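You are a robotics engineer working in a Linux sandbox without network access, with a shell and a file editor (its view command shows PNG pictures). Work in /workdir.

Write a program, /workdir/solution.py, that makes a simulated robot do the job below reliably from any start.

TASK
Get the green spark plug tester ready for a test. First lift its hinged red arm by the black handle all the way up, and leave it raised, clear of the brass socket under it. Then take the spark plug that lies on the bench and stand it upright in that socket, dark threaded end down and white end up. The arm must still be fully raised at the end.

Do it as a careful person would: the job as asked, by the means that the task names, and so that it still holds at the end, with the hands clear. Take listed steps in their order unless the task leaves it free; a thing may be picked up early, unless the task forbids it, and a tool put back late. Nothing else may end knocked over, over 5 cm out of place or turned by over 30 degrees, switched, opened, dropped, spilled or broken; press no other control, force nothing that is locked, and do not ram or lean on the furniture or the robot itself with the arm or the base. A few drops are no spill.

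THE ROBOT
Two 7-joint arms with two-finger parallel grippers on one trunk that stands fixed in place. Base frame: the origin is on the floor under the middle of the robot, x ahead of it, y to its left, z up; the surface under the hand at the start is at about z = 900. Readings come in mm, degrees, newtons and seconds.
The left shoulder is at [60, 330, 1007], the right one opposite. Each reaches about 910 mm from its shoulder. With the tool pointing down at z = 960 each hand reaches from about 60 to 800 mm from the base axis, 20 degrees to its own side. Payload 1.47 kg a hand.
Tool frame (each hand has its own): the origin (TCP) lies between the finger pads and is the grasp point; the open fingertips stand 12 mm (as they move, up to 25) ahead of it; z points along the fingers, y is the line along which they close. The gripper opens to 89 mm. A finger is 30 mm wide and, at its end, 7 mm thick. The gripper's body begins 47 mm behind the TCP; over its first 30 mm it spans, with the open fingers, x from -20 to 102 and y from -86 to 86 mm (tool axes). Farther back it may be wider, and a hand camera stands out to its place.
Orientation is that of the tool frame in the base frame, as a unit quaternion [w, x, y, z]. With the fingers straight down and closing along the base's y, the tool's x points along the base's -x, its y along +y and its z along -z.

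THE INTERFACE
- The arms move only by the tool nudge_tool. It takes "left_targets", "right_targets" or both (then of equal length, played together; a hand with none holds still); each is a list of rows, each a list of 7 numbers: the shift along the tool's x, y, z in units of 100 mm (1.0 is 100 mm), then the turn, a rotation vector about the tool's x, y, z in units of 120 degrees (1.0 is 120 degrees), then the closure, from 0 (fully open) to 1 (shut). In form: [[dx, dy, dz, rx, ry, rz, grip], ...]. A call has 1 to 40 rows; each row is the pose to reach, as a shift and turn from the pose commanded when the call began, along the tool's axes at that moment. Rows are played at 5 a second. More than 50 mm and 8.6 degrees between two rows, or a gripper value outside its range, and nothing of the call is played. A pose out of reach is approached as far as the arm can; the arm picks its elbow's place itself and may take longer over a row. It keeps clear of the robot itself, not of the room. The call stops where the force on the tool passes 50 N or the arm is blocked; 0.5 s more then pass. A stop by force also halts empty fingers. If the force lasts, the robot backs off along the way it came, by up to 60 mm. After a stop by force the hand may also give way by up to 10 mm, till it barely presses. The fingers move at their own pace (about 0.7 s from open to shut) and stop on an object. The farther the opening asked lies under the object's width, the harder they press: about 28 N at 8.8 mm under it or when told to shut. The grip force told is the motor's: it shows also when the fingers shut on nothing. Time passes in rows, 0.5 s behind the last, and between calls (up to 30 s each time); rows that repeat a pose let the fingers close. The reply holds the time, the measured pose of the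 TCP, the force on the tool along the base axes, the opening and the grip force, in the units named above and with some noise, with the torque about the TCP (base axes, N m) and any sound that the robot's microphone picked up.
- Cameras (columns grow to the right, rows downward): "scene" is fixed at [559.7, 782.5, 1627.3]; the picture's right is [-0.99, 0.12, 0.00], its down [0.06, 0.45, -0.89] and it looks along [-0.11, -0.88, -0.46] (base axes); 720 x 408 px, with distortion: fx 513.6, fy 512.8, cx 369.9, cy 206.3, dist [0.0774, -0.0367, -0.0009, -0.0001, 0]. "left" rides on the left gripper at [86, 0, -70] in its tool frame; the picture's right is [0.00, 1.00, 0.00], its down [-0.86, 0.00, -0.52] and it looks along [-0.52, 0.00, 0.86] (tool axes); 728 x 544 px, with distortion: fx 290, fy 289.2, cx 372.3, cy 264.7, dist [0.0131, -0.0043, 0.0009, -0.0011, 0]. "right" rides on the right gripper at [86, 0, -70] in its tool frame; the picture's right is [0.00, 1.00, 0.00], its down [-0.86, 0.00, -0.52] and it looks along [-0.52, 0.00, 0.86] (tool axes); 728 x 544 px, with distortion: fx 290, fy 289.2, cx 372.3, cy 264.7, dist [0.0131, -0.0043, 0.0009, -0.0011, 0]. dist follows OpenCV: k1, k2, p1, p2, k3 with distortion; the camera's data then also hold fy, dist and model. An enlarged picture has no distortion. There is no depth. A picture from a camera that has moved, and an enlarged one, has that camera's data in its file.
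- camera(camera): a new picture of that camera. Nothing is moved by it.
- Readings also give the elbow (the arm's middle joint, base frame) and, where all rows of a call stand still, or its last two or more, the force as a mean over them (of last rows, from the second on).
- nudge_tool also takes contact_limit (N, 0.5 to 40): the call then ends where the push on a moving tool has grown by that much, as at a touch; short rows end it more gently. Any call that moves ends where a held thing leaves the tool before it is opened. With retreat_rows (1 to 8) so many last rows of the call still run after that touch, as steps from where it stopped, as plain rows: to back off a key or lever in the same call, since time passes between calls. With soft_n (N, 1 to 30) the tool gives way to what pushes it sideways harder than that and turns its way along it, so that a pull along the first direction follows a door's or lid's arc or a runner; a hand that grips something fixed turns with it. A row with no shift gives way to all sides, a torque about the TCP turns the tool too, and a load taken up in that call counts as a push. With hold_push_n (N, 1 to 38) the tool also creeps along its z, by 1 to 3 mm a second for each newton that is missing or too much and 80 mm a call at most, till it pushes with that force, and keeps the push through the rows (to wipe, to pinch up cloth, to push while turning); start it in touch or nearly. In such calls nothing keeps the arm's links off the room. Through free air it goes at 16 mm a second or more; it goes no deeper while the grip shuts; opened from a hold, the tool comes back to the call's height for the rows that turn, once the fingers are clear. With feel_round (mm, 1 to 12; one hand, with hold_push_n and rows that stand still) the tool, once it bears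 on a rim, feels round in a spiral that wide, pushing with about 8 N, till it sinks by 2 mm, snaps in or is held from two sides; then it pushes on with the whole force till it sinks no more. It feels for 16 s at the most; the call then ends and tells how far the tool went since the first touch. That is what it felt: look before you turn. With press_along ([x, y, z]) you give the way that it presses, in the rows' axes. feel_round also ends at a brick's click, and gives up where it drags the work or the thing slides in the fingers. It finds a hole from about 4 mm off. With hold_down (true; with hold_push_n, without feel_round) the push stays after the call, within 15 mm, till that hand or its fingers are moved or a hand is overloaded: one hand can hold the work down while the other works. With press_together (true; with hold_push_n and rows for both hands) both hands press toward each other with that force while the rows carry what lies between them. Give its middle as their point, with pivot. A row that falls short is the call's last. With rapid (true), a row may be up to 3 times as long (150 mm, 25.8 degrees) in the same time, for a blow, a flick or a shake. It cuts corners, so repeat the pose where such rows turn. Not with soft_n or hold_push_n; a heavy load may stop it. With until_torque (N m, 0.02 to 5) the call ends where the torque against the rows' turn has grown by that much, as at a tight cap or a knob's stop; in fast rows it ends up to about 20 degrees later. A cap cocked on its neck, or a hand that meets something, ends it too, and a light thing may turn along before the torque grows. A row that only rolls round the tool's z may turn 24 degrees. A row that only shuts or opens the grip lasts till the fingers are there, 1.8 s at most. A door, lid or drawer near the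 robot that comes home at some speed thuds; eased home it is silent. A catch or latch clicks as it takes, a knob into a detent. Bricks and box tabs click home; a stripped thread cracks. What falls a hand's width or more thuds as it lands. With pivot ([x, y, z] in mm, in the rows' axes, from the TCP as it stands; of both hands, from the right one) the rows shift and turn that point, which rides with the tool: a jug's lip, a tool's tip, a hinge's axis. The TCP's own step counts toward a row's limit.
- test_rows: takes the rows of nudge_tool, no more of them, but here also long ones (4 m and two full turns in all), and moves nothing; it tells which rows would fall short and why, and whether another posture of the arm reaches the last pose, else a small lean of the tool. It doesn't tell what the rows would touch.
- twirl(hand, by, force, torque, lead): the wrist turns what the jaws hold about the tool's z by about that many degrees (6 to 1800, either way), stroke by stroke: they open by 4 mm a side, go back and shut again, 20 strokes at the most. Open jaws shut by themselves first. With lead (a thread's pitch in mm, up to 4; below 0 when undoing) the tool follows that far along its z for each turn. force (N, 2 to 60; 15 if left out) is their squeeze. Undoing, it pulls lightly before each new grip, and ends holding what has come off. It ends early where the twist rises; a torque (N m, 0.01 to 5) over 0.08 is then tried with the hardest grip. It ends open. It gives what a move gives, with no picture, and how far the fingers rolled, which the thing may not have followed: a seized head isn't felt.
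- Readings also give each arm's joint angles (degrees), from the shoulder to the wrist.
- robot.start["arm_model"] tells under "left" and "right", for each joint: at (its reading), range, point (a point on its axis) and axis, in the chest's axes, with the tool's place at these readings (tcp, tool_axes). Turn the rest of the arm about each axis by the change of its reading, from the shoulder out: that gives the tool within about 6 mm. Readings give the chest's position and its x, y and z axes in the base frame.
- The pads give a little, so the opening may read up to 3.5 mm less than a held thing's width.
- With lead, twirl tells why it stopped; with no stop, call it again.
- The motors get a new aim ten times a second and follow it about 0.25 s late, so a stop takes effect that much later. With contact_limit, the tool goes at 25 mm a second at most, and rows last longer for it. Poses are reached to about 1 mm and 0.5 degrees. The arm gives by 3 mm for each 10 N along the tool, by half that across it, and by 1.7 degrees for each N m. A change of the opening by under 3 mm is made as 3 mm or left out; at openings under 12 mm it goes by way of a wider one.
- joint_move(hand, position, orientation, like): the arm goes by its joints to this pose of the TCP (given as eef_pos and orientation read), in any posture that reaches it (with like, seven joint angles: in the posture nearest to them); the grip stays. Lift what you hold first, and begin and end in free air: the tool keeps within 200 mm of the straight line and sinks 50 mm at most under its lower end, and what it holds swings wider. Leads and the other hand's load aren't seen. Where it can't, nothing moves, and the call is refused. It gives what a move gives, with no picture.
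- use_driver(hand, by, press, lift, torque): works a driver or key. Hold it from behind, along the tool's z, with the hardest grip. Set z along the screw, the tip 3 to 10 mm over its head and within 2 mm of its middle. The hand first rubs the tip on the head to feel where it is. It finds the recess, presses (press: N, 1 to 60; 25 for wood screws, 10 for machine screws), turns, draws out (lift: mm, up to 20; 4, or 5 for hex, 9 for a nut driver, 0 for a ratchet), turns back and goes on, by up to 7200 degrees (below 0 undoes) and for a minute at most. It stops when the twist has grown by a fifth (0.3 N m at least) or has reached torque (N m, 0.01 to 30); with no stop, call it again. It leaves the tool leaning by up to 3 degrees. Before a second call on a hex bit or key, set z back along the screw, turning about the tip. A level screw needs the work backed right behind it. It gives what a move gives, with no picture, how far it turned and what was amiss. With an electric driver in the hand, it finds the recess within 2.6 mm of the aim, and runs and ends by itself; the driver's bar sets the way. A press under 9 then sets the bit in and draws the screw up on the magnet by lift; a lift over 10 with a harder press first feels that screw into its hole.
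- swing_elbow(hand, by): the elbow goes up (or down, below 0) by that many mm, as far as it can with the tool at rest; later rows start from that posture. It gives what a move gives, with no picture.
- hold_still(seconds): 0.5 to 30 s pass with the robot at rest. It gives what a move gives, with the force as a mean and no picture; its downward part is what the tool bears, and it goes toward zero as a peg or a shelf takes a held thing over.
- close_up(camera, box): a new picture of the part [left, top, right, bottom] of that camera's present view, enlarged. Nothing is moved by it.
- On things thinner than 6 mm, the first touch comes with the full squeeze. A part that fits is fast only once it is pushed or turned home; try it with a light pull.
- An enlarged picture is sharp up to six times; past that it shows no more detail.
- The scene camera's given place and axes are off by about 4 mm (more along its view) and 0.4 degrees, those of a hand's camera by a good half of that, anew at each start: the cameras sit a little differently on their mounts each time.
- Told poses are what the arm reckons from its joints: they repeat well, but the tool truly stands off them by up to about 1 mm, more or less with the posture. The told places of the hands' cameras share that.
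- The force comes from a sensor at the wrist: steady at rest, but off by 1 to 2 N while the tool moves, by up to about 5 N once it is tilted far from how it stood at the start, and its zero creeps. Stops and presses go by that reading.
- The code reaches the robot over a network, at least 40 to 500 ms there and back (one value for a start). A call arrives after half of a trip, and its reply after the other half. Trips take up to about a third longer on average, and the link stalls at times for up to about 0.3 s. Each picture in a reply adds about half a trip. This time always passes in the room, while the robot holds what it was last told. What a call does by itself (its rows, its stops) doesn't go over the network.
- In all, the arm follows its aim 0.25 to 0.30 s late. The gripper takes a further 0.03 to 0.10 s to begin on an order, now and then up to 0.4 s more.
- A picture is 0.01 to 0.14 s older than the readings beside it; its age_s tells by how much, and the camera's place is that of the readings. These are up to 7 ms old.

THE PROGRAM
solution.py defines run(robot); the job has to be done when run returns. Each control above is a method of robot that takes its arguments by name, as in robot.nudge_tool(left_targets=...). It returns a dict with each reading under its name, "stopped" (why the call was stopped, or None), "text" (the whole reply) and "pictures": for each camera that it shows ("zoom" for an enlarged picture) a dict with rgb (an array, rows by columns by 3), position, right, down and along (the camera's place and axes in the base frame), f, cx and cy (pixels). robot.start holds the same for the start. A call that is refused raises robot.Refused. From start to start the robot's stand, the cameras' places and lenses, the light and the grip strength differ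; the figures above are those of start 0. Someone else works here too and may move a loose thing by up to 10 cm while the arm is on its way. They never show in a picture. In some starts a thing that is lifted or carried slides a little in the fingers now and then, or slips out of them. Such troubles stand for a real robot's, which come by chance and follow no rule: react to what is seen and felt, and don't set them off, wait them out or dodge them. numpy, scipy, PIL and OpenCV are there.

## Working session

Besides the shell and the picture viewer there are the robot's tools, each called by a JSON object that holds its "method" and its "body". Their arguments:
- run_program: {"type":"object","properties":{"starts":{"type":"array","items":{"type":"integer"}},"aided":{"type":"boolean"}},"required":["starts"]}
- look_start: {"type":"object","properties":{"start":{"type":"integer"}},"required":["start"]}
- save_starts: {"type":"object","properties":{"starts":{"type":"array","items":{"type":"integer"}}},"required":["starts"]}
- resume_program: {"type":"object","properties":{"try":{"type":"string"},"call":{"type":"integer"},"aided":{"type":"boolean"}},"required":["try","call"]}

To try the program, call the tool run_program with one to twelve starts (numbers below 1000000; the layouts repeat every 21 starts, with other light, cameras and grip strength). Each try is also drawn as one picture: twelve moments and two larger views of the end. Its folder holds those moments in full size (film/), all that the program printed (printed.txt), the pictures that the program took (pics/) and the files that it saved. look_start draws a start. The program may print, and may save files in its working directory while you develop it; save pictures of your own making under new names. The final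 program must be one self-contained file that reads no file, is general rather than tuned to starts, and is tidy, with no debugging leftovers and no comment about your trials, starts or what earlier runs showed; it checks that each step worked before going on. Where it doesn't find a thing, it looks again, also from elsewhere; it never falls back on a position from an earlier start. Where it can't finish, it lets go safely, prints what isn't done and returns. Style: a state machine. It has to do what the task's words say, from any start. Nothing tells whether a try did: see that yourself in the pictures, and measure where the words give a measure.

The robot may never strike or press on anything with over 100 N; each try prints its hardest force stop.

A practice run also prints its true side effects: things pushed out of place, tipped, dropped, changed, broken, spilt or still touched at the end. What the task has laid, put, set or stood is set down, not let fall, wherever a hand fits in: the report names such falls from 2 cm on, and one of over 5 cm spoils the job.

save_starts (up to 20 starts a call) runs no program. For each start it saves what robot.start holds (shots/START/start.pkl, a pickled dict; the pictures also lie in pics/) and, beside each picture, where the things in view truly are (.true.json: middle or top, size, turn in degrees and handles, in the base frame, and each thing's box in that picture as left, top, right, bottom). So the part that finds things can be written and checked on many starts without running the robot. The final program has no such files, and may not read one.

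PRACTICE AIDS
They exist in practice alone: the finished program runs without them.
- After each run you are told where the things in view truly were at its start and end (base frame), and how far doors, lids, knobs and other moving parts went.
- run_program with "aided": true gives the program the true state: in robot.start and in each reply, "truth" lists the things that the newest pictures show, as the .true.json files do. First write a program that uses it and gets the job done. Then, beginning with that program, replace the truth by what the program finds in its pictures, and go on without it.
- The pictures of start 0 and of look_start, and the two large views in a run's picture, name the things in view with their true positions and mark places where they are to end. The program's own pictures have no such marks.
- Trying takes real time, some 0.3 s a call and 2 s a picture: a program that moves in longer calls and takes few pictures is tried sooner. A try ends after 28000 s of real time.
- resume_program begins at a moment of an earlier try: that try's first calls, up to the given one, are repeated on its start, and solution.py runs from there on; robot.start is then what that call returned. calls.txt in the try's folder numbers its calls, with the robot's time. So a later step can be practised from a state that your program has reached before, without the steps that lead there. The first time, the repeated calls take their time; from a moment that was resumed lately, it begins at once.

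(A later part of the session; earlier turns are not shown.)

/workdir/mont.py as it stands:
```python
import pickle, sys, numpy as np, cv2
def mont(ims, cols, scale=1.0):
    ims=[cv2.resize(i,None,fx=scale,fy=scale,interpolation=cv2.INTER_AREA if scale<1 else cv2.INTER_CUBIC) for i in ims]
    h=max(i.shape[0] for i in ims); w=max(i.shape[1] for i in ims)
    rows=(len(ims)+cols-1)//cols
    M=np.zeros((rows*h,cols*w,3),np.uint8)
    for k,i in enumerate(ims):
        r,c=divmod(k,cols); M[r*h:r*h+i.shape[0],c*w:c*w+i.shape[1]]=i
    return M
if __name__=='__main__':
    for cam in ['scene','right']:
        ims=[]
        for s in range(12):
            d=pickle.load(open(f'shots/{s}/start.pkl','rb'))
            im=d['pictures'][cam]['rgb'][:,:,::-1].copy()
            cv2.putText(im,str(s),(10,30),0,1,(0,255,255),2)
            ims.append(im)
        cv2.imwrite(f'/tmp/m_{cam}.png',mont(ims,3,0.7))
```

{"method": "run_program", "body": {"starts": [125,126,127,128,129,130,131,132,133,134,135,136]}}

```text
start 125: the program ran to its end; ended at 124 s after 54 calls; force stops 0; side effects: none; picture: runs/032_start125/film.png
truly, at the start (base frame, mm): plug lead arm middle [792.0, -50.0, 1108.0], turned to -0.0 degrees (shut 0.0, open 95.0); spark plug middle [400.0, -10.0, 909.0], turned 0.0 degrees; plug tester socket top [770.0, -50.0, 1020.0], turned -90.0 degrees
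truly, at the end (base frame, mm): plug lead arm middle [865.0, -50.0, 1177.0], turned to 95.0 degrees (shut 0.0, open 95.0); spark plug middle [769.0, -49.0, 1060.0], turned 20.0 degrees; plug tester socket top [770.0, -50.0, 1020.0], turned -90.0 degrees; spark test button middle [697.0, -120.0, 945.0], slid to -0.0 (shut 0.0, open 5.0); tail bulb middle [600.0, -250.0, 925.0], turned 0.0 degrees; plug blast button middle [697.0, 20.0, 945.0], slid to -0.0 (shut 0.0, open 5.0); bulb tester dial middle [706.0, -360.0, 955.0], turned to 0.0 degrees (shut 0.0, open 120.0); bolt middle [566.0, -291.0, 906.0], turned -16.0 degrees; amber bulb middle [600.0, -360.0, 925.0], turned 0.0 degrees; bulb test button middle [707.0, -460.0, 945.0], slid to -0.0 (shut 0.0, open 5.0); bolt middle [587.0, -429.0, 906.0], turned -40.0 degrees; spanner middle [1023.0, -200.0, 1207.0], turned 180.0 degrees; steel parts tray middle [600.0, 270.0, 910.0], turned -90.0 degrees; spanner middle [1023.0, -343.0, 1207.0], turned 180.0 degrees; tank sealer tin middle [873.0, 266.0, 1500.0], turned -83.0 degrees; carburettor middle [583.0, 531.0, 941.0], turned -91.0 degrees
truly, parts that move: plug lead arm turns from 0 (shut) to 95 (open) degrees: -0 at the start, -0 to 95 on the way, 95 at the end; plug blast button slides from 0 (shut) to 5 (open) mm: -0 at the start, -0 to -0 on the way, -0 at the end; spark test button slides from 0 (shut) to 5 (open) mm: -0 at the start, -0 to -0 on the way, -0 at the end; bulb tester dial turns from 0 (shut) to 120 (open) degrees: 0 at the start, 0 to 0 on the way, 0 at the end; bulb test button slides from 0 (shut) to 5 (open) mm: -0 at the start, -0 to -0 on the way, -0 at the end
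Done: the arm is fully raised and the spark plug stands in the socket.

start 126: the program ran to its end; ended at 320 s after 149 calls; force stops 0; side effects: none; picture: runs/032_start126/film.png
truly, at the start (base frame, mm): plug lead arm middle [742.0, 0.0, 1108.0], turned to -0.0 degrees (shut 0.0, open 95.0); spark plug middle [350.0, 40.0, 909.0], turned 0.0 degrees; plug tester socket top [720.0, 0.0, 1020.0], turned -90.0 degrees
truly, at the end (base frame, mm): plug lead arm middle [815.0, 0.0, 1177.0], turned to 95.0 degrees (shut 0.0, open 95.0); spark plug middle [720.0, 0.0, 1060.0], turned 80.0 degrees; plug tester socket top [720.0, 0.0, 1020.0], turned -90.0 degrees; spark test button middle [647.0, -70.0, 945.0], slid to -0.0 (shut 0.0, open 5.0); tail bulb middle [550.0, -200.0, 925.0], turned 0.0 degrees; plug blast button middle [647.0, 70.0, 945.0], slid to -0.0 (shut 0.0, open 5.0); bulb tester dial middle [656.0, -310.0, 955.0], turned to 0.0 degrees (shut 0.0, open 120.0); bolt middle [516.0, -241.0, 906.0], turned -16.0 degrees; amber bulb middle [550.0, -310.0, 925.0], turned 0.0 degrees; bulb test button middle [657.0, -410.0, 945.0], slid to -0.0 (shut 0.0, open 5.0); bolt middle [537.0, -379.0, 906.0], turned -40.0 degrees; spanner middle [973.0, -150.0, 1207.0], turned 180.0 degrees; steel parts tray middle [550.0, 320.0, 910.0], turned -90.0 degrees; spanner middle [973.0, -293.0, 1207.0], turned 180.0 degrees; tank sealer tin middle [823.0, 316.0, 1500.0], turned -83.0 degrees; carburettor middle [533.0, 581.0, 941.0], turned -91.0 degrees
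truly, parts that move: plug lead arm turns from 0 (shut) to 95 (open) degrees: -0 at the start, -0 to 95 on the way, 95 at the end; plug blast button slides from 0 (shut) to 5 (open) mm: -0 at the start, -0 to -0 on the way, -0 at the end; spark test button slides from 0 (shut) to 5 (open) mm: -0 at the start, -0 to -0 on the way, -0 at the end; bulb tester dial turns from 0 (shut) to 120 (open) degrees: 0 at the start, 0 to 0 on the way, 0 at the end; bulb test button slides from 0 (shut) to 5 (open) mm: -0 at the start, -0 to -0 on the way, -0 at the end
CARRY_PLUG: slipped 
PUT_BACK_PLUG: slipped 
CARRY_PLUG: slipped 
CARRY_PLUG: slipped 
CARRY_PLUG: slipped 
Done: the arm is fully raised and the spark plug stands in the socket.

start 127: the program ran to its end; ended at 105 s after 54 calls; force stops 0; side effects: none; picture: runs/032_start127/film.png
truly, at the start (base frame, mm): plug lead arm middle [792.0, 0.0, 1108.0], turned to -0.0 degrees (shut 0.0, open 95.0); spark plug middle [400.0, 40.0, 909.0], turned 0.0 degrees; plug tester socket top [770.0, 0.0, 1020.0], turned -90.0 degrees
truly, at the end (base frame, mm): plug lead arm middle [865.0, 0.0, 1177.0], turned to 95.0 degrees (shut 0.0, open 95.0); spark plug middle [770.0, 0.0, 1060.0], turned 20.0 degrees; plug tester socket top [770.0, 0.0, 1020.0], turned -90.0 degrees; spark test button middle [697.0, -70.0, 945.0], slid to -0.0 (shut 0.0, open 5.0); tail bulb middle [600.0, -200.0, 925.0], turned 0.0 degrees; plug blast button middle [697.0, 70.0, 945.0], slid to -0.0 (shut 0.0, open 5.0); bulb tester dial middle [706.0, -310.0, 955.0], turned to 0.0 degrees (shut 0.0, open 120.0); bolt middle [566.0, -241.0, 906.0], turned -16.0 degrees; amber bulb middle [600.0, -310.0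, 925.0], turned 0.0 degrees; bulb test button middle [707.0, -410.0, 945.0], slid to -0.0 (shut 0.0, open 5.0); bolt middle [587.0, -379.0, 906.0], turned -40.0 degrees; spanner middle [1023.0, -150.0, 1207.0], turned 180.0 degrees; steel parts tray middle [600.0, 320.0, 910.0], turned -90.0 degrees; spanner middle [1023.0, -293.0, 1207.0], turned 180.0 degrees; tank sealer tin middle [873.0, 316.0, 1500.0], turned -83.0 degrees; carburettor middle [583.0, 581.0, 941.0], turned -91.0 degrees
truly, parts that move: plug lead arm turns from 0 (shut) to 95 (open) degrees: -0 at the start, -0 to 95 on the way, 95 at the end; plug blast button slides from 0 (shut) to 5 (open) mm: -0 at the start, -0 to -0 on the way, -0 at the end; spark test button slides from 0 (shut) to 5 (open) mm: -0 at the start, -0 to -0 on the way, -0 at the end; bulb tester dial turns from 0 (shut) to 120 (open) degrees: 0 at the start, 0 to 0 on the way, 0 at the end; bulb test button slides from 0 (shut) to 5 (open) mm: -0 at the start, -0 to -0 on the way, -0 at the end
Done: the arm is fully raised and the spark plug stands in the socket.

start 128: the program ran to its end; ended at 115 s after 54 calls; force stops 0; side effects: none; picture: runs/032_start128/film.png
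truly, at the start (base frame, mm): plug lead arm middle [792.0, -50.0, 1108.0], turned to -0.0 degrees (shut 0.0, open 95.0); spark plug middle [400.0, -10.0, 909.0], turned 0.0 degrees; plug tester socket top [770.0, -50.0, 1020.0], turned -90.0 degrees; ball bearing middle [369.0, 507.0, 907.0], turned 147.0 degrees; gearwheel middle [459.0, 506.0, 914.0], turned 107.0 degrees; steel parts tray middle [600.0, 270.0, 910.0], turned -90.0 degrees; carburettor middle [583.0, 531.0, 941.0], turned -91.0 degrees
truly, at the end (base frame, mm): plug lead arm middle [865.0, -50.0, 1177.0], turned to 95.0 degrees (shut 0.0, open 95.0); spark plug middle [770.0, -49.0, 1060.0], turned 19.0 degrees; plug tester socket top [770.0, -50.0, 1020.0], turned -90.0 degrees; spark test button middle [697.0, -120.0, 945.0], slid to -0.0 (shut 0.0, open 5.0); tail bulb middle [600.0, -250.0, 925.0], turned 0.0 degrees; plug blast button middle [697.0, 20.0, 945.0], slid to -0.0 (shut 0.0, open 5.0); bulb tester dial middle [706.0, -360.0, 955.0], turned to 0.0 degrees (shut 0.0, open 120.0); bolt middle [566.0, -291.0, 906.0], turned -16.0 degrees; amber bulb middle [600.0, -360.0, 925.0], turned 0.0 degrees; bulb test button middle [707.0, -460.0, 945.0], slid to -0.0 (shut 0.0, open 5.0); bolt middle [587.0, -429.0, 906.0], turned -40.0 degrees; spanner middle [1023.0, -200.0, 1207.0], turned 180.0 degrees; steel parts tray middle [600.0, 270.0, 910.0], turned -90.0 degrees; spanner middle [1023.0, -343.0, 1207.0], turned 180.0 degrees; tank sealer tin middle [873.0, 266.0, 1500.0], turned -83.0 degrees; carburettor middle [583.0, 531.0, 941.0], turned -91.0 degrees
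truly, parts that move: plug lead arm turns from 0 (shut) to 95 (open) degrees: -0 at the start, -0 to 95 on the way, 95 at the end; plug blast button slides from 0 (shut) to 5 (open) mm: -0 at the start, -0 to -0 on the way, -0 at the end; spark test button slides from 0 (shut) to 5 (open) mm: -0 at the start, -0 to -0 on the way, -0 at the end; bulb tester dial turns from 0 (shut) to 120 (open) degrees: 0 at the start, 0 to 0 on the way, 0 at the end; bulb test button slides from 0 (shut) to 5 (open) mm: -0 at the start, -0 to -0 on the way, -0 at the end
Done: the arm is fully raised and the spark plug stands in the socket.

start 129: the program ran to its end; ended at 114 s after 55 calls; force stops 0; side effects: none; picture: runs/032_start129/film.png
truly, at the start (base frame, mm): plug lead arm middle [742.0, 0.0, 1108.0], turned to -0.0 degrees (shut 0.0, open 95.0); spark plug middle [350.0, 40.0, 909.0], turned 0.0 degrees; plug tester socket top [720.0, 0.0, 1020.0], turned -90.0 degrees
truly, at the end (base frame, mm): plug lead arm middle [815.0, 0.0, 1177.0], turned to 95.0 degrees (shut 0.0, open 95.0); spark plug middle [719.0, 0.0, 1060.0], turned 20.0 degrees; plug tester socket top [720.0, 0.0, 1020.0], turned -90.0 degrees; spark test button middle [647.0, -70.0, 945.0], slid to -0.0 (shut 0.0, open 5.0); tail bulb middle [550.0, -200.0, 925.0], turned 0.0 degrees; bulb tester dial middle [656.0, -310.0, 955.0], turned to 0.0 degrees (shut 0.0, open 120.0); plug blast button middle [647.0, 70.0, 945.0], slid to -0.0 (shut 0.0, open 5.0); bolt middle [516.0, -241.0, 906.0], turned -16.0 degrees; amber bulb middle [550.0, -310.0, 925.0], turned 0.0 degrees; bulb test button middle [657.0, -410.0, 945.0], slid to -0.0 (shut 0.0, open 5.0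); bolt middle [537.0, -379.0, 906.0], turned -40.0 degrees; spanner middle [973.0, -150.0, 1207.0], turned 180.0 degrees; steel parts tray middle [550.0, 320.0, 910.0], turned -90.0 degrees; spanner middle [973.0, -293.0, 1207.0], turned 180.0 degrees; tank sealer tin middle [823.0, 316.0, 1500.0], turned -83.0 degrees; gummed carburettor middle [540.0, -500.0, 941.0], turned 90.0 degrees
truly, parts that move: plug lead arm turns from 0 (shut) to 95 (open) degrees: -0 at the start, -0 to 95 on the way, 95 at the end; plug blast button slides from 0 (shut) to 5 (open) mm: -0 at the start, -0 to -0 on the way, -0 at the end; spark test button slides from 0 (shut) to 5 (open) mm: -0 at the start, -0 to -0 on the way, -0 at the end; bulb tester dial turns from 0 (shut) to 120 (open) degrees: 0 at the start, 0 to 0 on the way, 0 at the end; bulb test button slides from 0 (shut) to 5 (open) mm: -0 at the start, -0 to -0 on the way, -0 at the end
Done: the arm is fully raised and the spark plug stands in the socket.

start 130: the program ran to its end; ended at 117 s after 54 calls; force stops 0; side effects: none; picture: runs/032_start130/film.png
truly, at the start (base frame, mm): plug lead arm middle [792.0, 0.0, 1108.0], turned to -0.0 degrees (shut 0.0, open 95.0); spark plug middle [400.0, 40.0, 909.0], turned 0.0 degrees; plug tester socket top [770.0, 0.0, 1020.0], turned -90.0 degrees
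truly, at the end (base frame, mm): plug lead arm middle [865.0, 0.0, 1177.0], turned to 95.0 degrees (shut 0.0, open 95.0); spark plug middle [770.0, 1.0, 1060.0], turned 20.0 degrees; plug tester socket top [770.0, 0.0, 1020.0], turned -90.0 degrees; spark test button middle [697.0, -70.0, 945.0], slid to -0.0 (shut 0.0, open 5.0); tail bulb middle [600.0, -200.0, 925.0], turned 0.0 degrees; bulb tester dial middle [706.0, -310.0, 955.0], turned to 0.0 degrees (shut 0.0, open 120.0); plug blast button middle [697.0, 70.0, 945.0], slid to -0.0 (shut 0.0, open 5.0); bolt middle [566.0, -241.0, 906.0], turned -16.0 degrees; amber bulb middle [600.0, -310.0, 925.0], turned 0.0 degrees; bulb test button middle [707.0, -410.0, 945.0], slid to -0.0 (shut 0.0, open 5.0); bolt middle [587.0, -379.0, 906.0], turned -40.0 degrees; spanner middle [1023.0, -150.0, 1207.0], turned 180.0 degrees; steel parts tray middle [600.0, 320.0, 910.0], turned -90.0 degrees; spanner middle [1023.0, -293.0, 1207.0], turned 180.0 degrees; tank sealer tin middle [873.0, 316.0, 1500.0], turned -83.0 degrees; gummed carburettor middle [590.0, -500.0, 941.0], turned 90.0 degrees
truly, parts that move: plug lead arm turns from 0 (shut) to 95 (open) degrees: -0 at the start, -0 to 95 on the way, 95 at the end; plug blast button slides from 0 (shut) to 5 (open) mm: -0 at the start, -0 to -0 on the way, -0 at the end; spark test button slides from 0 (shut) to 5 (open) mm: -0 at the start, -0 to -0 on the way, -0 at the end; bulb tester dial turns from 0 (shut) to 120 (open) degrees: 0 at the start, 0 to 0 on the way, 0 at the end; bulb test button slides from 0 (shut) to 5 (open) mm: -0 at the start, -0 to -0 on the way, -0 at the end
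Done: the arm is fully raised and the spark plug stands in the socket.

start 131: the program ran to its end; ended at 113 s after 54 calls; force stops 0; side effects: none; picture: runs/032_start131/film.png
truly, at the start (base frame, mm): plug lead arm middle [792.0, -50.0, 1108.0], turned to -0.0 degrees (shut 0.0, open 95.0); spark plug middle [400.0, -10.0, 909.0], turned 0.0 degrees; plug tester socket top [770.0, -50.0, 1020.0], turned -90.0 degrees; gearwheel middle [459.0, 506.0, 914.0], turned 107.0 degrees; steel parts tray middle [600.0, 270.0, 910.0], turned -90.0 degrees; ball bearing middle [369.0, 507.0, 907.0], turned 147.0 degrees; carburettor middle [583.0, 531.0, 941.0], turned -91.0 degrees
truly, at the end (base frame, mm): plug lead arm middle [865.0, -50.0, 1177.0], turned to 95.0 degrees (shut 0.0, open 95.0); spark plug middle [771.0, -49.0, 1060.0], turned 21.0 degrees; plug tester socket top [770.0, -50.0, 1020.0], turned -90.0 degrees; spark test button middle [697.0, -120.0, 945.0], slid to -0.0 (shut 0.0, open 5.0); tail bulb middle [600.0, -250.0, 925.0], turned 0.0 degrees; bulb tester dial middle [706.0, -360.0, 955.0], turned to 0.0 degrees (shut 0.0, open 120.0); plug blast button middle [697.0, 20.0, 945.0], slid to -0.0 (shut 0.0, open 5.0); bolt middle [566.0, -291.0, 906.0], turned -16.0 degrees; bulb test button middle [707.0, -460.0, 945.0], slid to -0.0 (shut 0.0, open 5.0); spanner middle [1023.0, -200.0, 1207.0], turned 180.0 degrees; steel parts tray middle [600.0, 270.0, 910.0], turned -90.0 degrees; spanner middle [1023.0, -343.0, 1207.0], turned 180.0 degrees; tank sealer tin middle [873.0, 266.0, 1500.0], turned -83.0 degrees; carburettor middle [583.0, 531.0, 941.0], turned -91.0 degrees; gummed carburettor middle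 [590.0, -550.0, 941.0], turned 90.0 degrees; gearwheel middle [459.0, 506.0, 914.0], turned 107.0 degrees
truly, parts that move: plug lead arm turns from 0 (shut) to 95 (open) degrees: -0 at the start, -0 to 95 on the way, 95 at the end; plug blast button slides from 0 (shut) to 5 (open) mm: -0 at the start, -0 to -0 on the way, -0 at the end; spark test button slides from 0 (shut) to 5 (open) mm: -0 at the start, -0 to -0 on the way, -0 at the end; bulb tester dial turns from 0 (shut) to 120 (open) degrees: 0 at the start, 0 to 0 on the way, 0 at the end; bulb test button slides from 0 (shut) to 5 (open) mm: -0 at the start, -0 to -0 on the way, -0 at the end
Done: the arm is fully raised and the spark plug stands in the socket.

start 132: the program ran to its end; ended at 205 s after 89 calls; force stops 0; side effects: none; picture: runs/032_start132/film.png
truly, at the start (base frame, mm): plug lead arm middle [742.0, 0.0, 1108.0], turned to -0.0 degrees (shut 0.0, open 95.0); spark plug middle [350.0, 40.0, 909.0], turned 0.0 degrees; plug tester socket top [720.0, 0.0, 1020.0], turned -90.0 degrees; amber bulb middle [550.0, -310.0, 925.0], turned 0.0 degrees; bolt middle [516.0, -241.0, 906.0], turned -16.0 degrees; bolt middle [537.0, -379.0, 906.0], turned -40.0 degrees; tail bulb middle [550.0, -200.0, 925.0], turned 0.0 degrees; gummed carburettor middle [540.0, -500.0, 941.0], turned 90.0 degrees; bulb tester dial middle [656.0, -310.0, 955.0], turned to 0.0 degrees (shut 0.0, open 120.0); bulb test button middle [657.0, -410.0, 945.0], slid to -0.0 (shut 0.0, open 5.0)
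truly, at the end (base frame, mm): plug lead arm middle [815.0, 0.0, 1177.0], turned to 94.9 degrees (shut 0.0, open 95.0); spark plug middle [720.0, 0.0, 1060.0], turned 21.0 degrees; plug tester socket top [720.0, 0.0, 1020.0], turned -90.0 degrees; spark test button middle [647.0, -70.0, 945.0], slid to -0.0 (shut 0.0, open 5.0); tail bulb middle [550.0, -200.0, 925.0], turned 0.0 degrees; plug blast button middle [647.0, 70.0, 945.0], slid to -0.0 (shut 0.0, open 5.0); bulb tester dial middle [656.0, -310.0, 955.0], turned to 0.0 degrees (shut 0.0, open 120.0); bolt middle [516.0, -241.0, 906.0], turned -16.0 degrees; amber bulb middle [550.0, -310.0, 925.0], turned 0.0 degrees; bulb test button middle [657.0, -410.0, 945.0], slid to -0.0 (shut 0.0, open 5.0); bolt middle [537.0, -379.0, 906.0], turned -40.0 degrees; spanner middle [973.0, -150.0, 1207.0], turned 180.0 degrees; steel parts tray middle [550.0, 320.0, 910.0], turned -90.0 degrees; spanner middle [973.0, -293.0, 1207.0], turned 180.0 degrees; carburettor middle [533.0, 581.0, 941.0], turned -91.0 degrees; gummed carburettor middle [540.0, -500.0, 941.0], turned 90.0 degrees
truly, parts that move: plug lead arm turns from 0 (shut) to 95 (open) degrees: -0 at the start, -0 to 95 on the way, 94.9 at the end; bulb tester dial turns from 0 (shut) to 120 (open) degrees: 0 at the start, 0 to 0 on the way, 0 at the end; bulb test button slides from 0 (shut) to 5 (open) mm: -0 at the start, -0 to -0 on the way, -0 at the end; plug blast button slides from 0 (shut) to 5 (open) mm: -0 at the start, -0 to -0 on the way, -0 at the end; spark test button slides from 0 (shut) to 5 (open) mm: -0 at the start, -0 to -0 on the way, -0 at the end
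CARRY_PLUG: slipped 
CARRY_PLUG: slipped 
Done: the arm is fully raised and the spark plug stands in the socket.

start 133: the program ran to its end; ended at 412 s after 221 calls; force stops 0; side effects: none; picture: runs/032_start133/film.png
truly, at the start (base frame, mm): plug lead arm middle [792.0, 0.0, 1108.0], turned to -0.0 degrees (shut 0.0, open 95.0); spark plug middle [400.0, 40.0, 909.0], turned 0.0 degrees; plug tester socket top [770.0, 0.0, 1020.0], turned -90.0 degrees
truly, at the end (base frame, mm): plug lead arm middle [865.0, 0.0, 1177.0], turned to 95.0 degrees (shut 0.0, open 95.0); spark plug middle [771.0, 0.0, 1060.0], turned -95.0 degrees; plug tester socket top [770.0, 0.0, 1020.0], turned -90.0 degrees; spark test button middle [697.0, -70.0, 945.0], slid to -0.0 (shut 0.0, open 5.0); tail bulb middle [600.0, -200.0, 925.0], turned 0.0 degrees; plug blast button middle [697.0, 70.0, 945.0], slid to -0.0 (shut 0.0, open 5.0); bulb tester dial middle [706.0, -310.0, 955.0], turned to 0.0 degrees (shut 0.0, open 120.0); bolt middle [566.0, -241.0, 906.0], turned -16.0 degrees; amber bulb middle [600.0, -310.0, 925.0], turned 0.0 degrees; bulb test button middle [707.0, -410.0, 945.0], slid to -0.0 (shut 0.0, open 5.0); bolt middle [587.0, -379.0, 906.0], turned -40.0 degrees; spanner middle [1023.0, -150.0, 1207.0], turned 180.0 degrees; steel parts tray middle [600.0, 320.0, 910.0], turned -90.0 degrees; spanner middle [1023.0, -293.0, 1207.0], turned 180.0 degrees; tank sealer tin middle [873.0, 316.0, 1500.0], turned -83.0 degrees; carburettor middle [583.0, 581.0, 941.0], turned -91.0 degrees
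truly, parts that move: plug lead arm turns from 0 (shut) to 95 (open) degrees: -0 at the start, -0 to 95 on the way, 95 at the end; plug blast button slides from 0 (shut) to 5 (open) mm: -0 at the start, -0 to -0 on the way, -0 at the end; spark test button slides from 0 (shut) to 5 (open) mm: -0 at the start, -0 to -0 on the way, -0 at the end; bulb tester dial turns from 0 (shut) to 120 (open) degrees: 0 at the start, 0 to 0 on the way, 0 at the end; bulb test button slides from 0 (shut) to 5 (open) mm: -0 at the start, -0 to -0 on the way, -0 at the end
CARRY_PLUG: slipped 
CARRY_PLUG: slipped 
CARRY_PLUG: slipped 
CARRY_PLUG: slipped 
CARRY_PLUG: slipped 
CARRY_PLUG: slipped 
CARRY_PLUG: slipped 
CARRY_PLUG: slipped 
FETCH_PLUG: slipped 
Done: the arm is fully raised and the spark plug stands in the socket.

start 134: the program ran to its end; ended at 101 s after 54 calls; force stops 0; side effects: none; picture: runs/032_start134/film.png
truly, at the start (base frame, mm): plug lead arm middle [792.0, -50.0, 1108.0], turned to -0.0 degrees (shut 0.0, open 95.0); spark plug middle [400.0, -10.0, 909.0], turned 0.0 degrees; plug tester socket top [770.0, -50.0, 1020.0], turned -90.0 degrees
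truly, at the end (base frame, mm): plug lead arm middle [865.0, -50.0, 1177.0], turned to 95.0 degrees (shut 0.0, open 95.0); spark plug middle [771.0, -50.0, 1060.0], turned 24.0 degrees; plug tester socket top [770.0, -50.0, 1020.0], turned -90.0 degrees; spark test button middle [697.0, -120.0, 945.0], slid to -0.0 (shut 0.0, open 5.0); tail bulb middle [600.0, -250.0, 925.0], turned 0.0 degrees; plug blast button middle [697.0, 20.0, 945.0], slid to -0.0 (shut 0.0, open 5.0); bulb tester dial middle [706.0, -360.0, 955.0], turned to 0.0 degrees (shut 0.0, open 120.0); bolt middle [566.0, -291.0, 906.0], turned -16.0 degrees; amber bulb middle [600.0, -360.0, 925.0], turned 0.0 degrees; bulb test button middle [707.0, -460.0, 945.0], slid to -0.0 (shut 0.0, open 5.0); bolt middle [587.0, -429.0, 906.0], turned -40.0 degrees; spanner middle [1023.0, -200.0, 1207.0], turned 180.0 degrees; steel parts tray middle [600.0, 270.0, 910.0], turned -90.0 degrees; spanner middle [1023.0, -343.0, 1207.0], turned 180.0 degrees; tank sealer tin middle [873.0, 266.0, 1500.0], turned -83.0 degrees; carburettor middle [583.0, 531.0, 941.0], turned -91.0 degrees
truly, parts that move: plug lead arm turns from 0 (shut) to 95 (open) degrees: -0 at the start, -0 to 95 on the way, 95 at the end; plug blast button slides from 0 (shut) to 5 (open) mm: -0 at the start, -0 to -0 on the way, -0 at the end; spark test button slides from 0 (shut) to 5 (open) mm: -0 at the start, -0 to -0 on the way, -0 at the end; bulb tester dial turns from 0 (shut) to 120 (open) degrees: 0 at the start, 0 to 0 on the way, 0 at the end; bulb test button slides from 0 (shut) to 5 (open) mm: -0 at the start, -0 to -0 on the way, -0 at the end
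Done: the arm is fully raised and the spark plug stands in the socket.

start 135: the program ran to its end; ended at 113 s after 54 calls; force stops 0; side effects: none; picture: runs/032_start135/film.png
truly, at the start (base frame, mm): plug lead arm middle [742.0, 0.0, 1108.0], turned to -0.0 degrees (shut 0.0, open 95.0); spark plug middle [350.0, 40.0, 909.0], turned 0.0 degrees; plug tester socket top [720.0, 0.0, 1020.0], turned -90.0 degrees
truly, at the end (base frame, mm): plug lead arm middle [815.0, 0.0, 1177.0], turned to 95.0 degrees (shut 0.0, open 95.0); spark plug middle [720.0, 0.0, 1060.0], turned 16.0 degrees; plug tester socket top [720.0, 0.0, 1020.0], turned -90.0 degrees; spark test button middle [647.0, -70.0, 945.0], slid to -0.0 (shut 0.0, open 5.0); tail bulb middle [550.0, -200.0, 925.0], turned 0.0 degrees; plug blast button middle [647.0, 70.0, 945.0], slid to -0.0 (shut 0.0, open 5.0); bulb tester dial middle [656.0, -310.0, 955.0], turned to 0.0 degrees (shut 0.0, open 120.0); bolt middle [516.0, -241.0, 906.0], turned -16.0 degrees; amber bulb middle [550.0, -310.0, 925.0], turned 0.0 degrees; bulb test button middle [657.0, -410.0, 945.0], slid to -0.0 (shut 0.0, open 5.0); bolt middle [537.0, -379.0, 906.0], turned -40.0 degrees; spanner middle [973.0, -150.0, 1207.0], turned 180.0 degrees; steel parts tray middle [550.0, 320.0, 910.0], turned -90.0 degrees; spanner middle [973.0, -293.0, 1207.0], turned 180.0 degrees; tank sealer tin middle [823.0, 316.0, 1500.0], turned -83.0 degrees; carburettor middle [533.0, 581.0, 941.0], turned -91.0 degrees
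truly, parts that move: plug lead arm turns from 0 (shut) to 95 (open) degrees: -0 at the start, -0 to 95 on the way, 95 at the end; plug blast button slides from 0 (shut) to 5 (open) mm: -0 at the start, -0 to -0 on the way, -0 at the end; spark test button slides from 0 (shut) to 5 (open) mm: -0 at the start, -0 to -0 on the way, -0 at the end; bulb tester dial turns from 0 (shut) to 120 (open) degrees: 0 at the start, 0 to 0 on the way, 0 at the end; bulb test button slides from 0 (shut) to 5 (open) mm: -0 at the start, -0 to -0 on the way, -0 at the end
Done: the arm is fully raised and the spark plug stands in the socket.

start 136: the program ran to its end; ended at 114 s after 54 calls; force stops 0; side effects: none; picture: runs/032_start136/film.png
truly, at the start (base frame, mm): plug lead arm middle [792.0, 0.0, 1108.0], turned to -0.0 degrees (shut 0.0, open 95.0); spark plug middle [400.0, 40.0, 909.0], turned 0.0 degrees; plug tester socket top [770.0, 0.0, 1020.0], turned -90.0 degrees
truly, at the end (base frame, mm): plug lead arm middle [865.0, 0.0, 1177.0], turned to 95.0 degrees (shut 0.0, open 95.0); spark plug middle [770.0, 1.0, 1060.0], turned 25.0 degrees; plug tester socket top [770.0, 0.0, 1020.0], turned -90.0 degrees; spark test button middle [697.0, -70.0, 945.0], slid to -0.0 (shut 0.0, open 5.0); tail bulb middle [600.0, -200.0, 925.0], turned 0.0 degrees; plug blast button middle [697.0, 70.0, 945.0], slid to -0.0 (shut 0.0, open 5.0); bulb tester dial middle [706.0, -310.0, 955.0], turned to 0.0 degrees (shut 0.0, open 120.0); bolt middle [566.0, -241.0, 906.0], turned -16.0 degrees; amber bulb middle [600.0, -310.0, 925.0], turned 0.0 degrees; bulb test button middle [707.0, -410.0, 945.0], slid to -0.0 (shut 0.0, open 5.0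); bolt middle [587.0, -379.0, 906.0], turned -40.0 degrees; spanner middle [1023.0, -150.0, 1207.0], turned 180.0 degrees; steel parts tray middle [600.0, 320.0, 910.0], turned -90.0 degrees; spanner middle [1023.0, -293.0, 1207.0], turned 180.0 degrees; tank sealer tin middle [873.0, 316.0, 1500.0], turned -83.0 degrees; carburettor middle [583.0, 581.0, 941.0], turned -91.0 degrees
truly, parts that move: plug lead arm turns from 0 (shut) to 95 (open) degrees: -0 at the start, -0 to 95 on the way, 95 at the end; plug blast button slides from 0 (shut) to 5 (open) mm: -0 at the start, -0 to -0 on the way, -0 at the end; spark test button slides from 0 (shut) to 5 (open) mm: -0 at the start, -0 to -0 on the way, -0 at the end; bulb tester dial turns from 0 (shut) to 120 (open) degrees: 0 at the start, 0 to 0 on the way, 0 at the end; bulb test button slides from 0 (shut) to 5 (open) mm: -0 at the start, -0 to -0 on the way, -0 at the end
Done: the arm is fully raised and the spark plug stands in the socket.
```

```bash
cd /workdir && python3 - <<'E'
import cv2
from mont import mont
ims=[]
for s in range(125,137):
    im=cv2.imread(f'runs/032_start{s}/film.png'); im=im[600:900,800:1120].copy()
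    cv2.putText(im,str(s),(8,24),0,0.8,(0,255,255),2); ims.append(im)
cv2.imwrite('/tmp/a.png',mont(ims,4,1.0))
E
cmp solution.py runs/032_start136/solution.py && echo same; wc -l solution.py; grep -n -i -E 'truth|pickle|[^.]open\(|import |start [0-9]|trial|debug|todo' solution.py; grep -c slipped runs/032_*/printed.txt | grep -v ':0'
```

```text
same
965 solution.py
6:from collections import Counter, namedtuple
7:from enum import Enum, auto
9:import cv2
10:import numpy as np
11:from scipy.spatial.transform import Rotation
197:    """For each trial pose near `pose`, the share of its outline that lies on an edge."""
217:    trials = random.uniform(-1, 1, (2500, len(motions)))
220:        moves = trials @ motions
226:        a, b, c = trials[random.choice(best, (3, 500))]
228:        trials = np.vstack([trials[best], np.clip(bred, -1.2, 1.2)])
440:    def open(self, opening=MAX_GAP):
runs/032_start126/printed.txt:5
runs/032_start132/printed.txt:2
runs/032_start133/printed.txt:9
```

View /tmp/a.png

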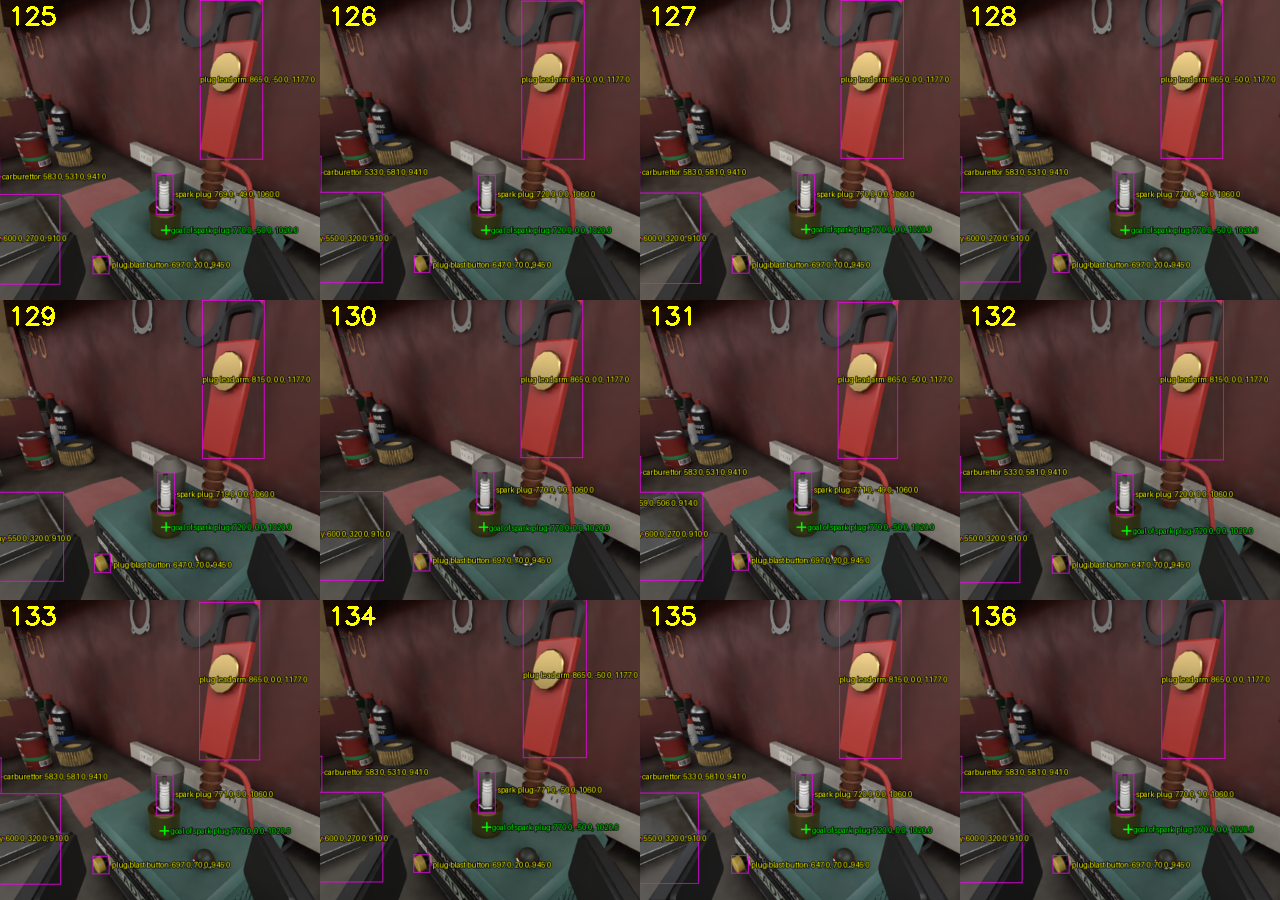

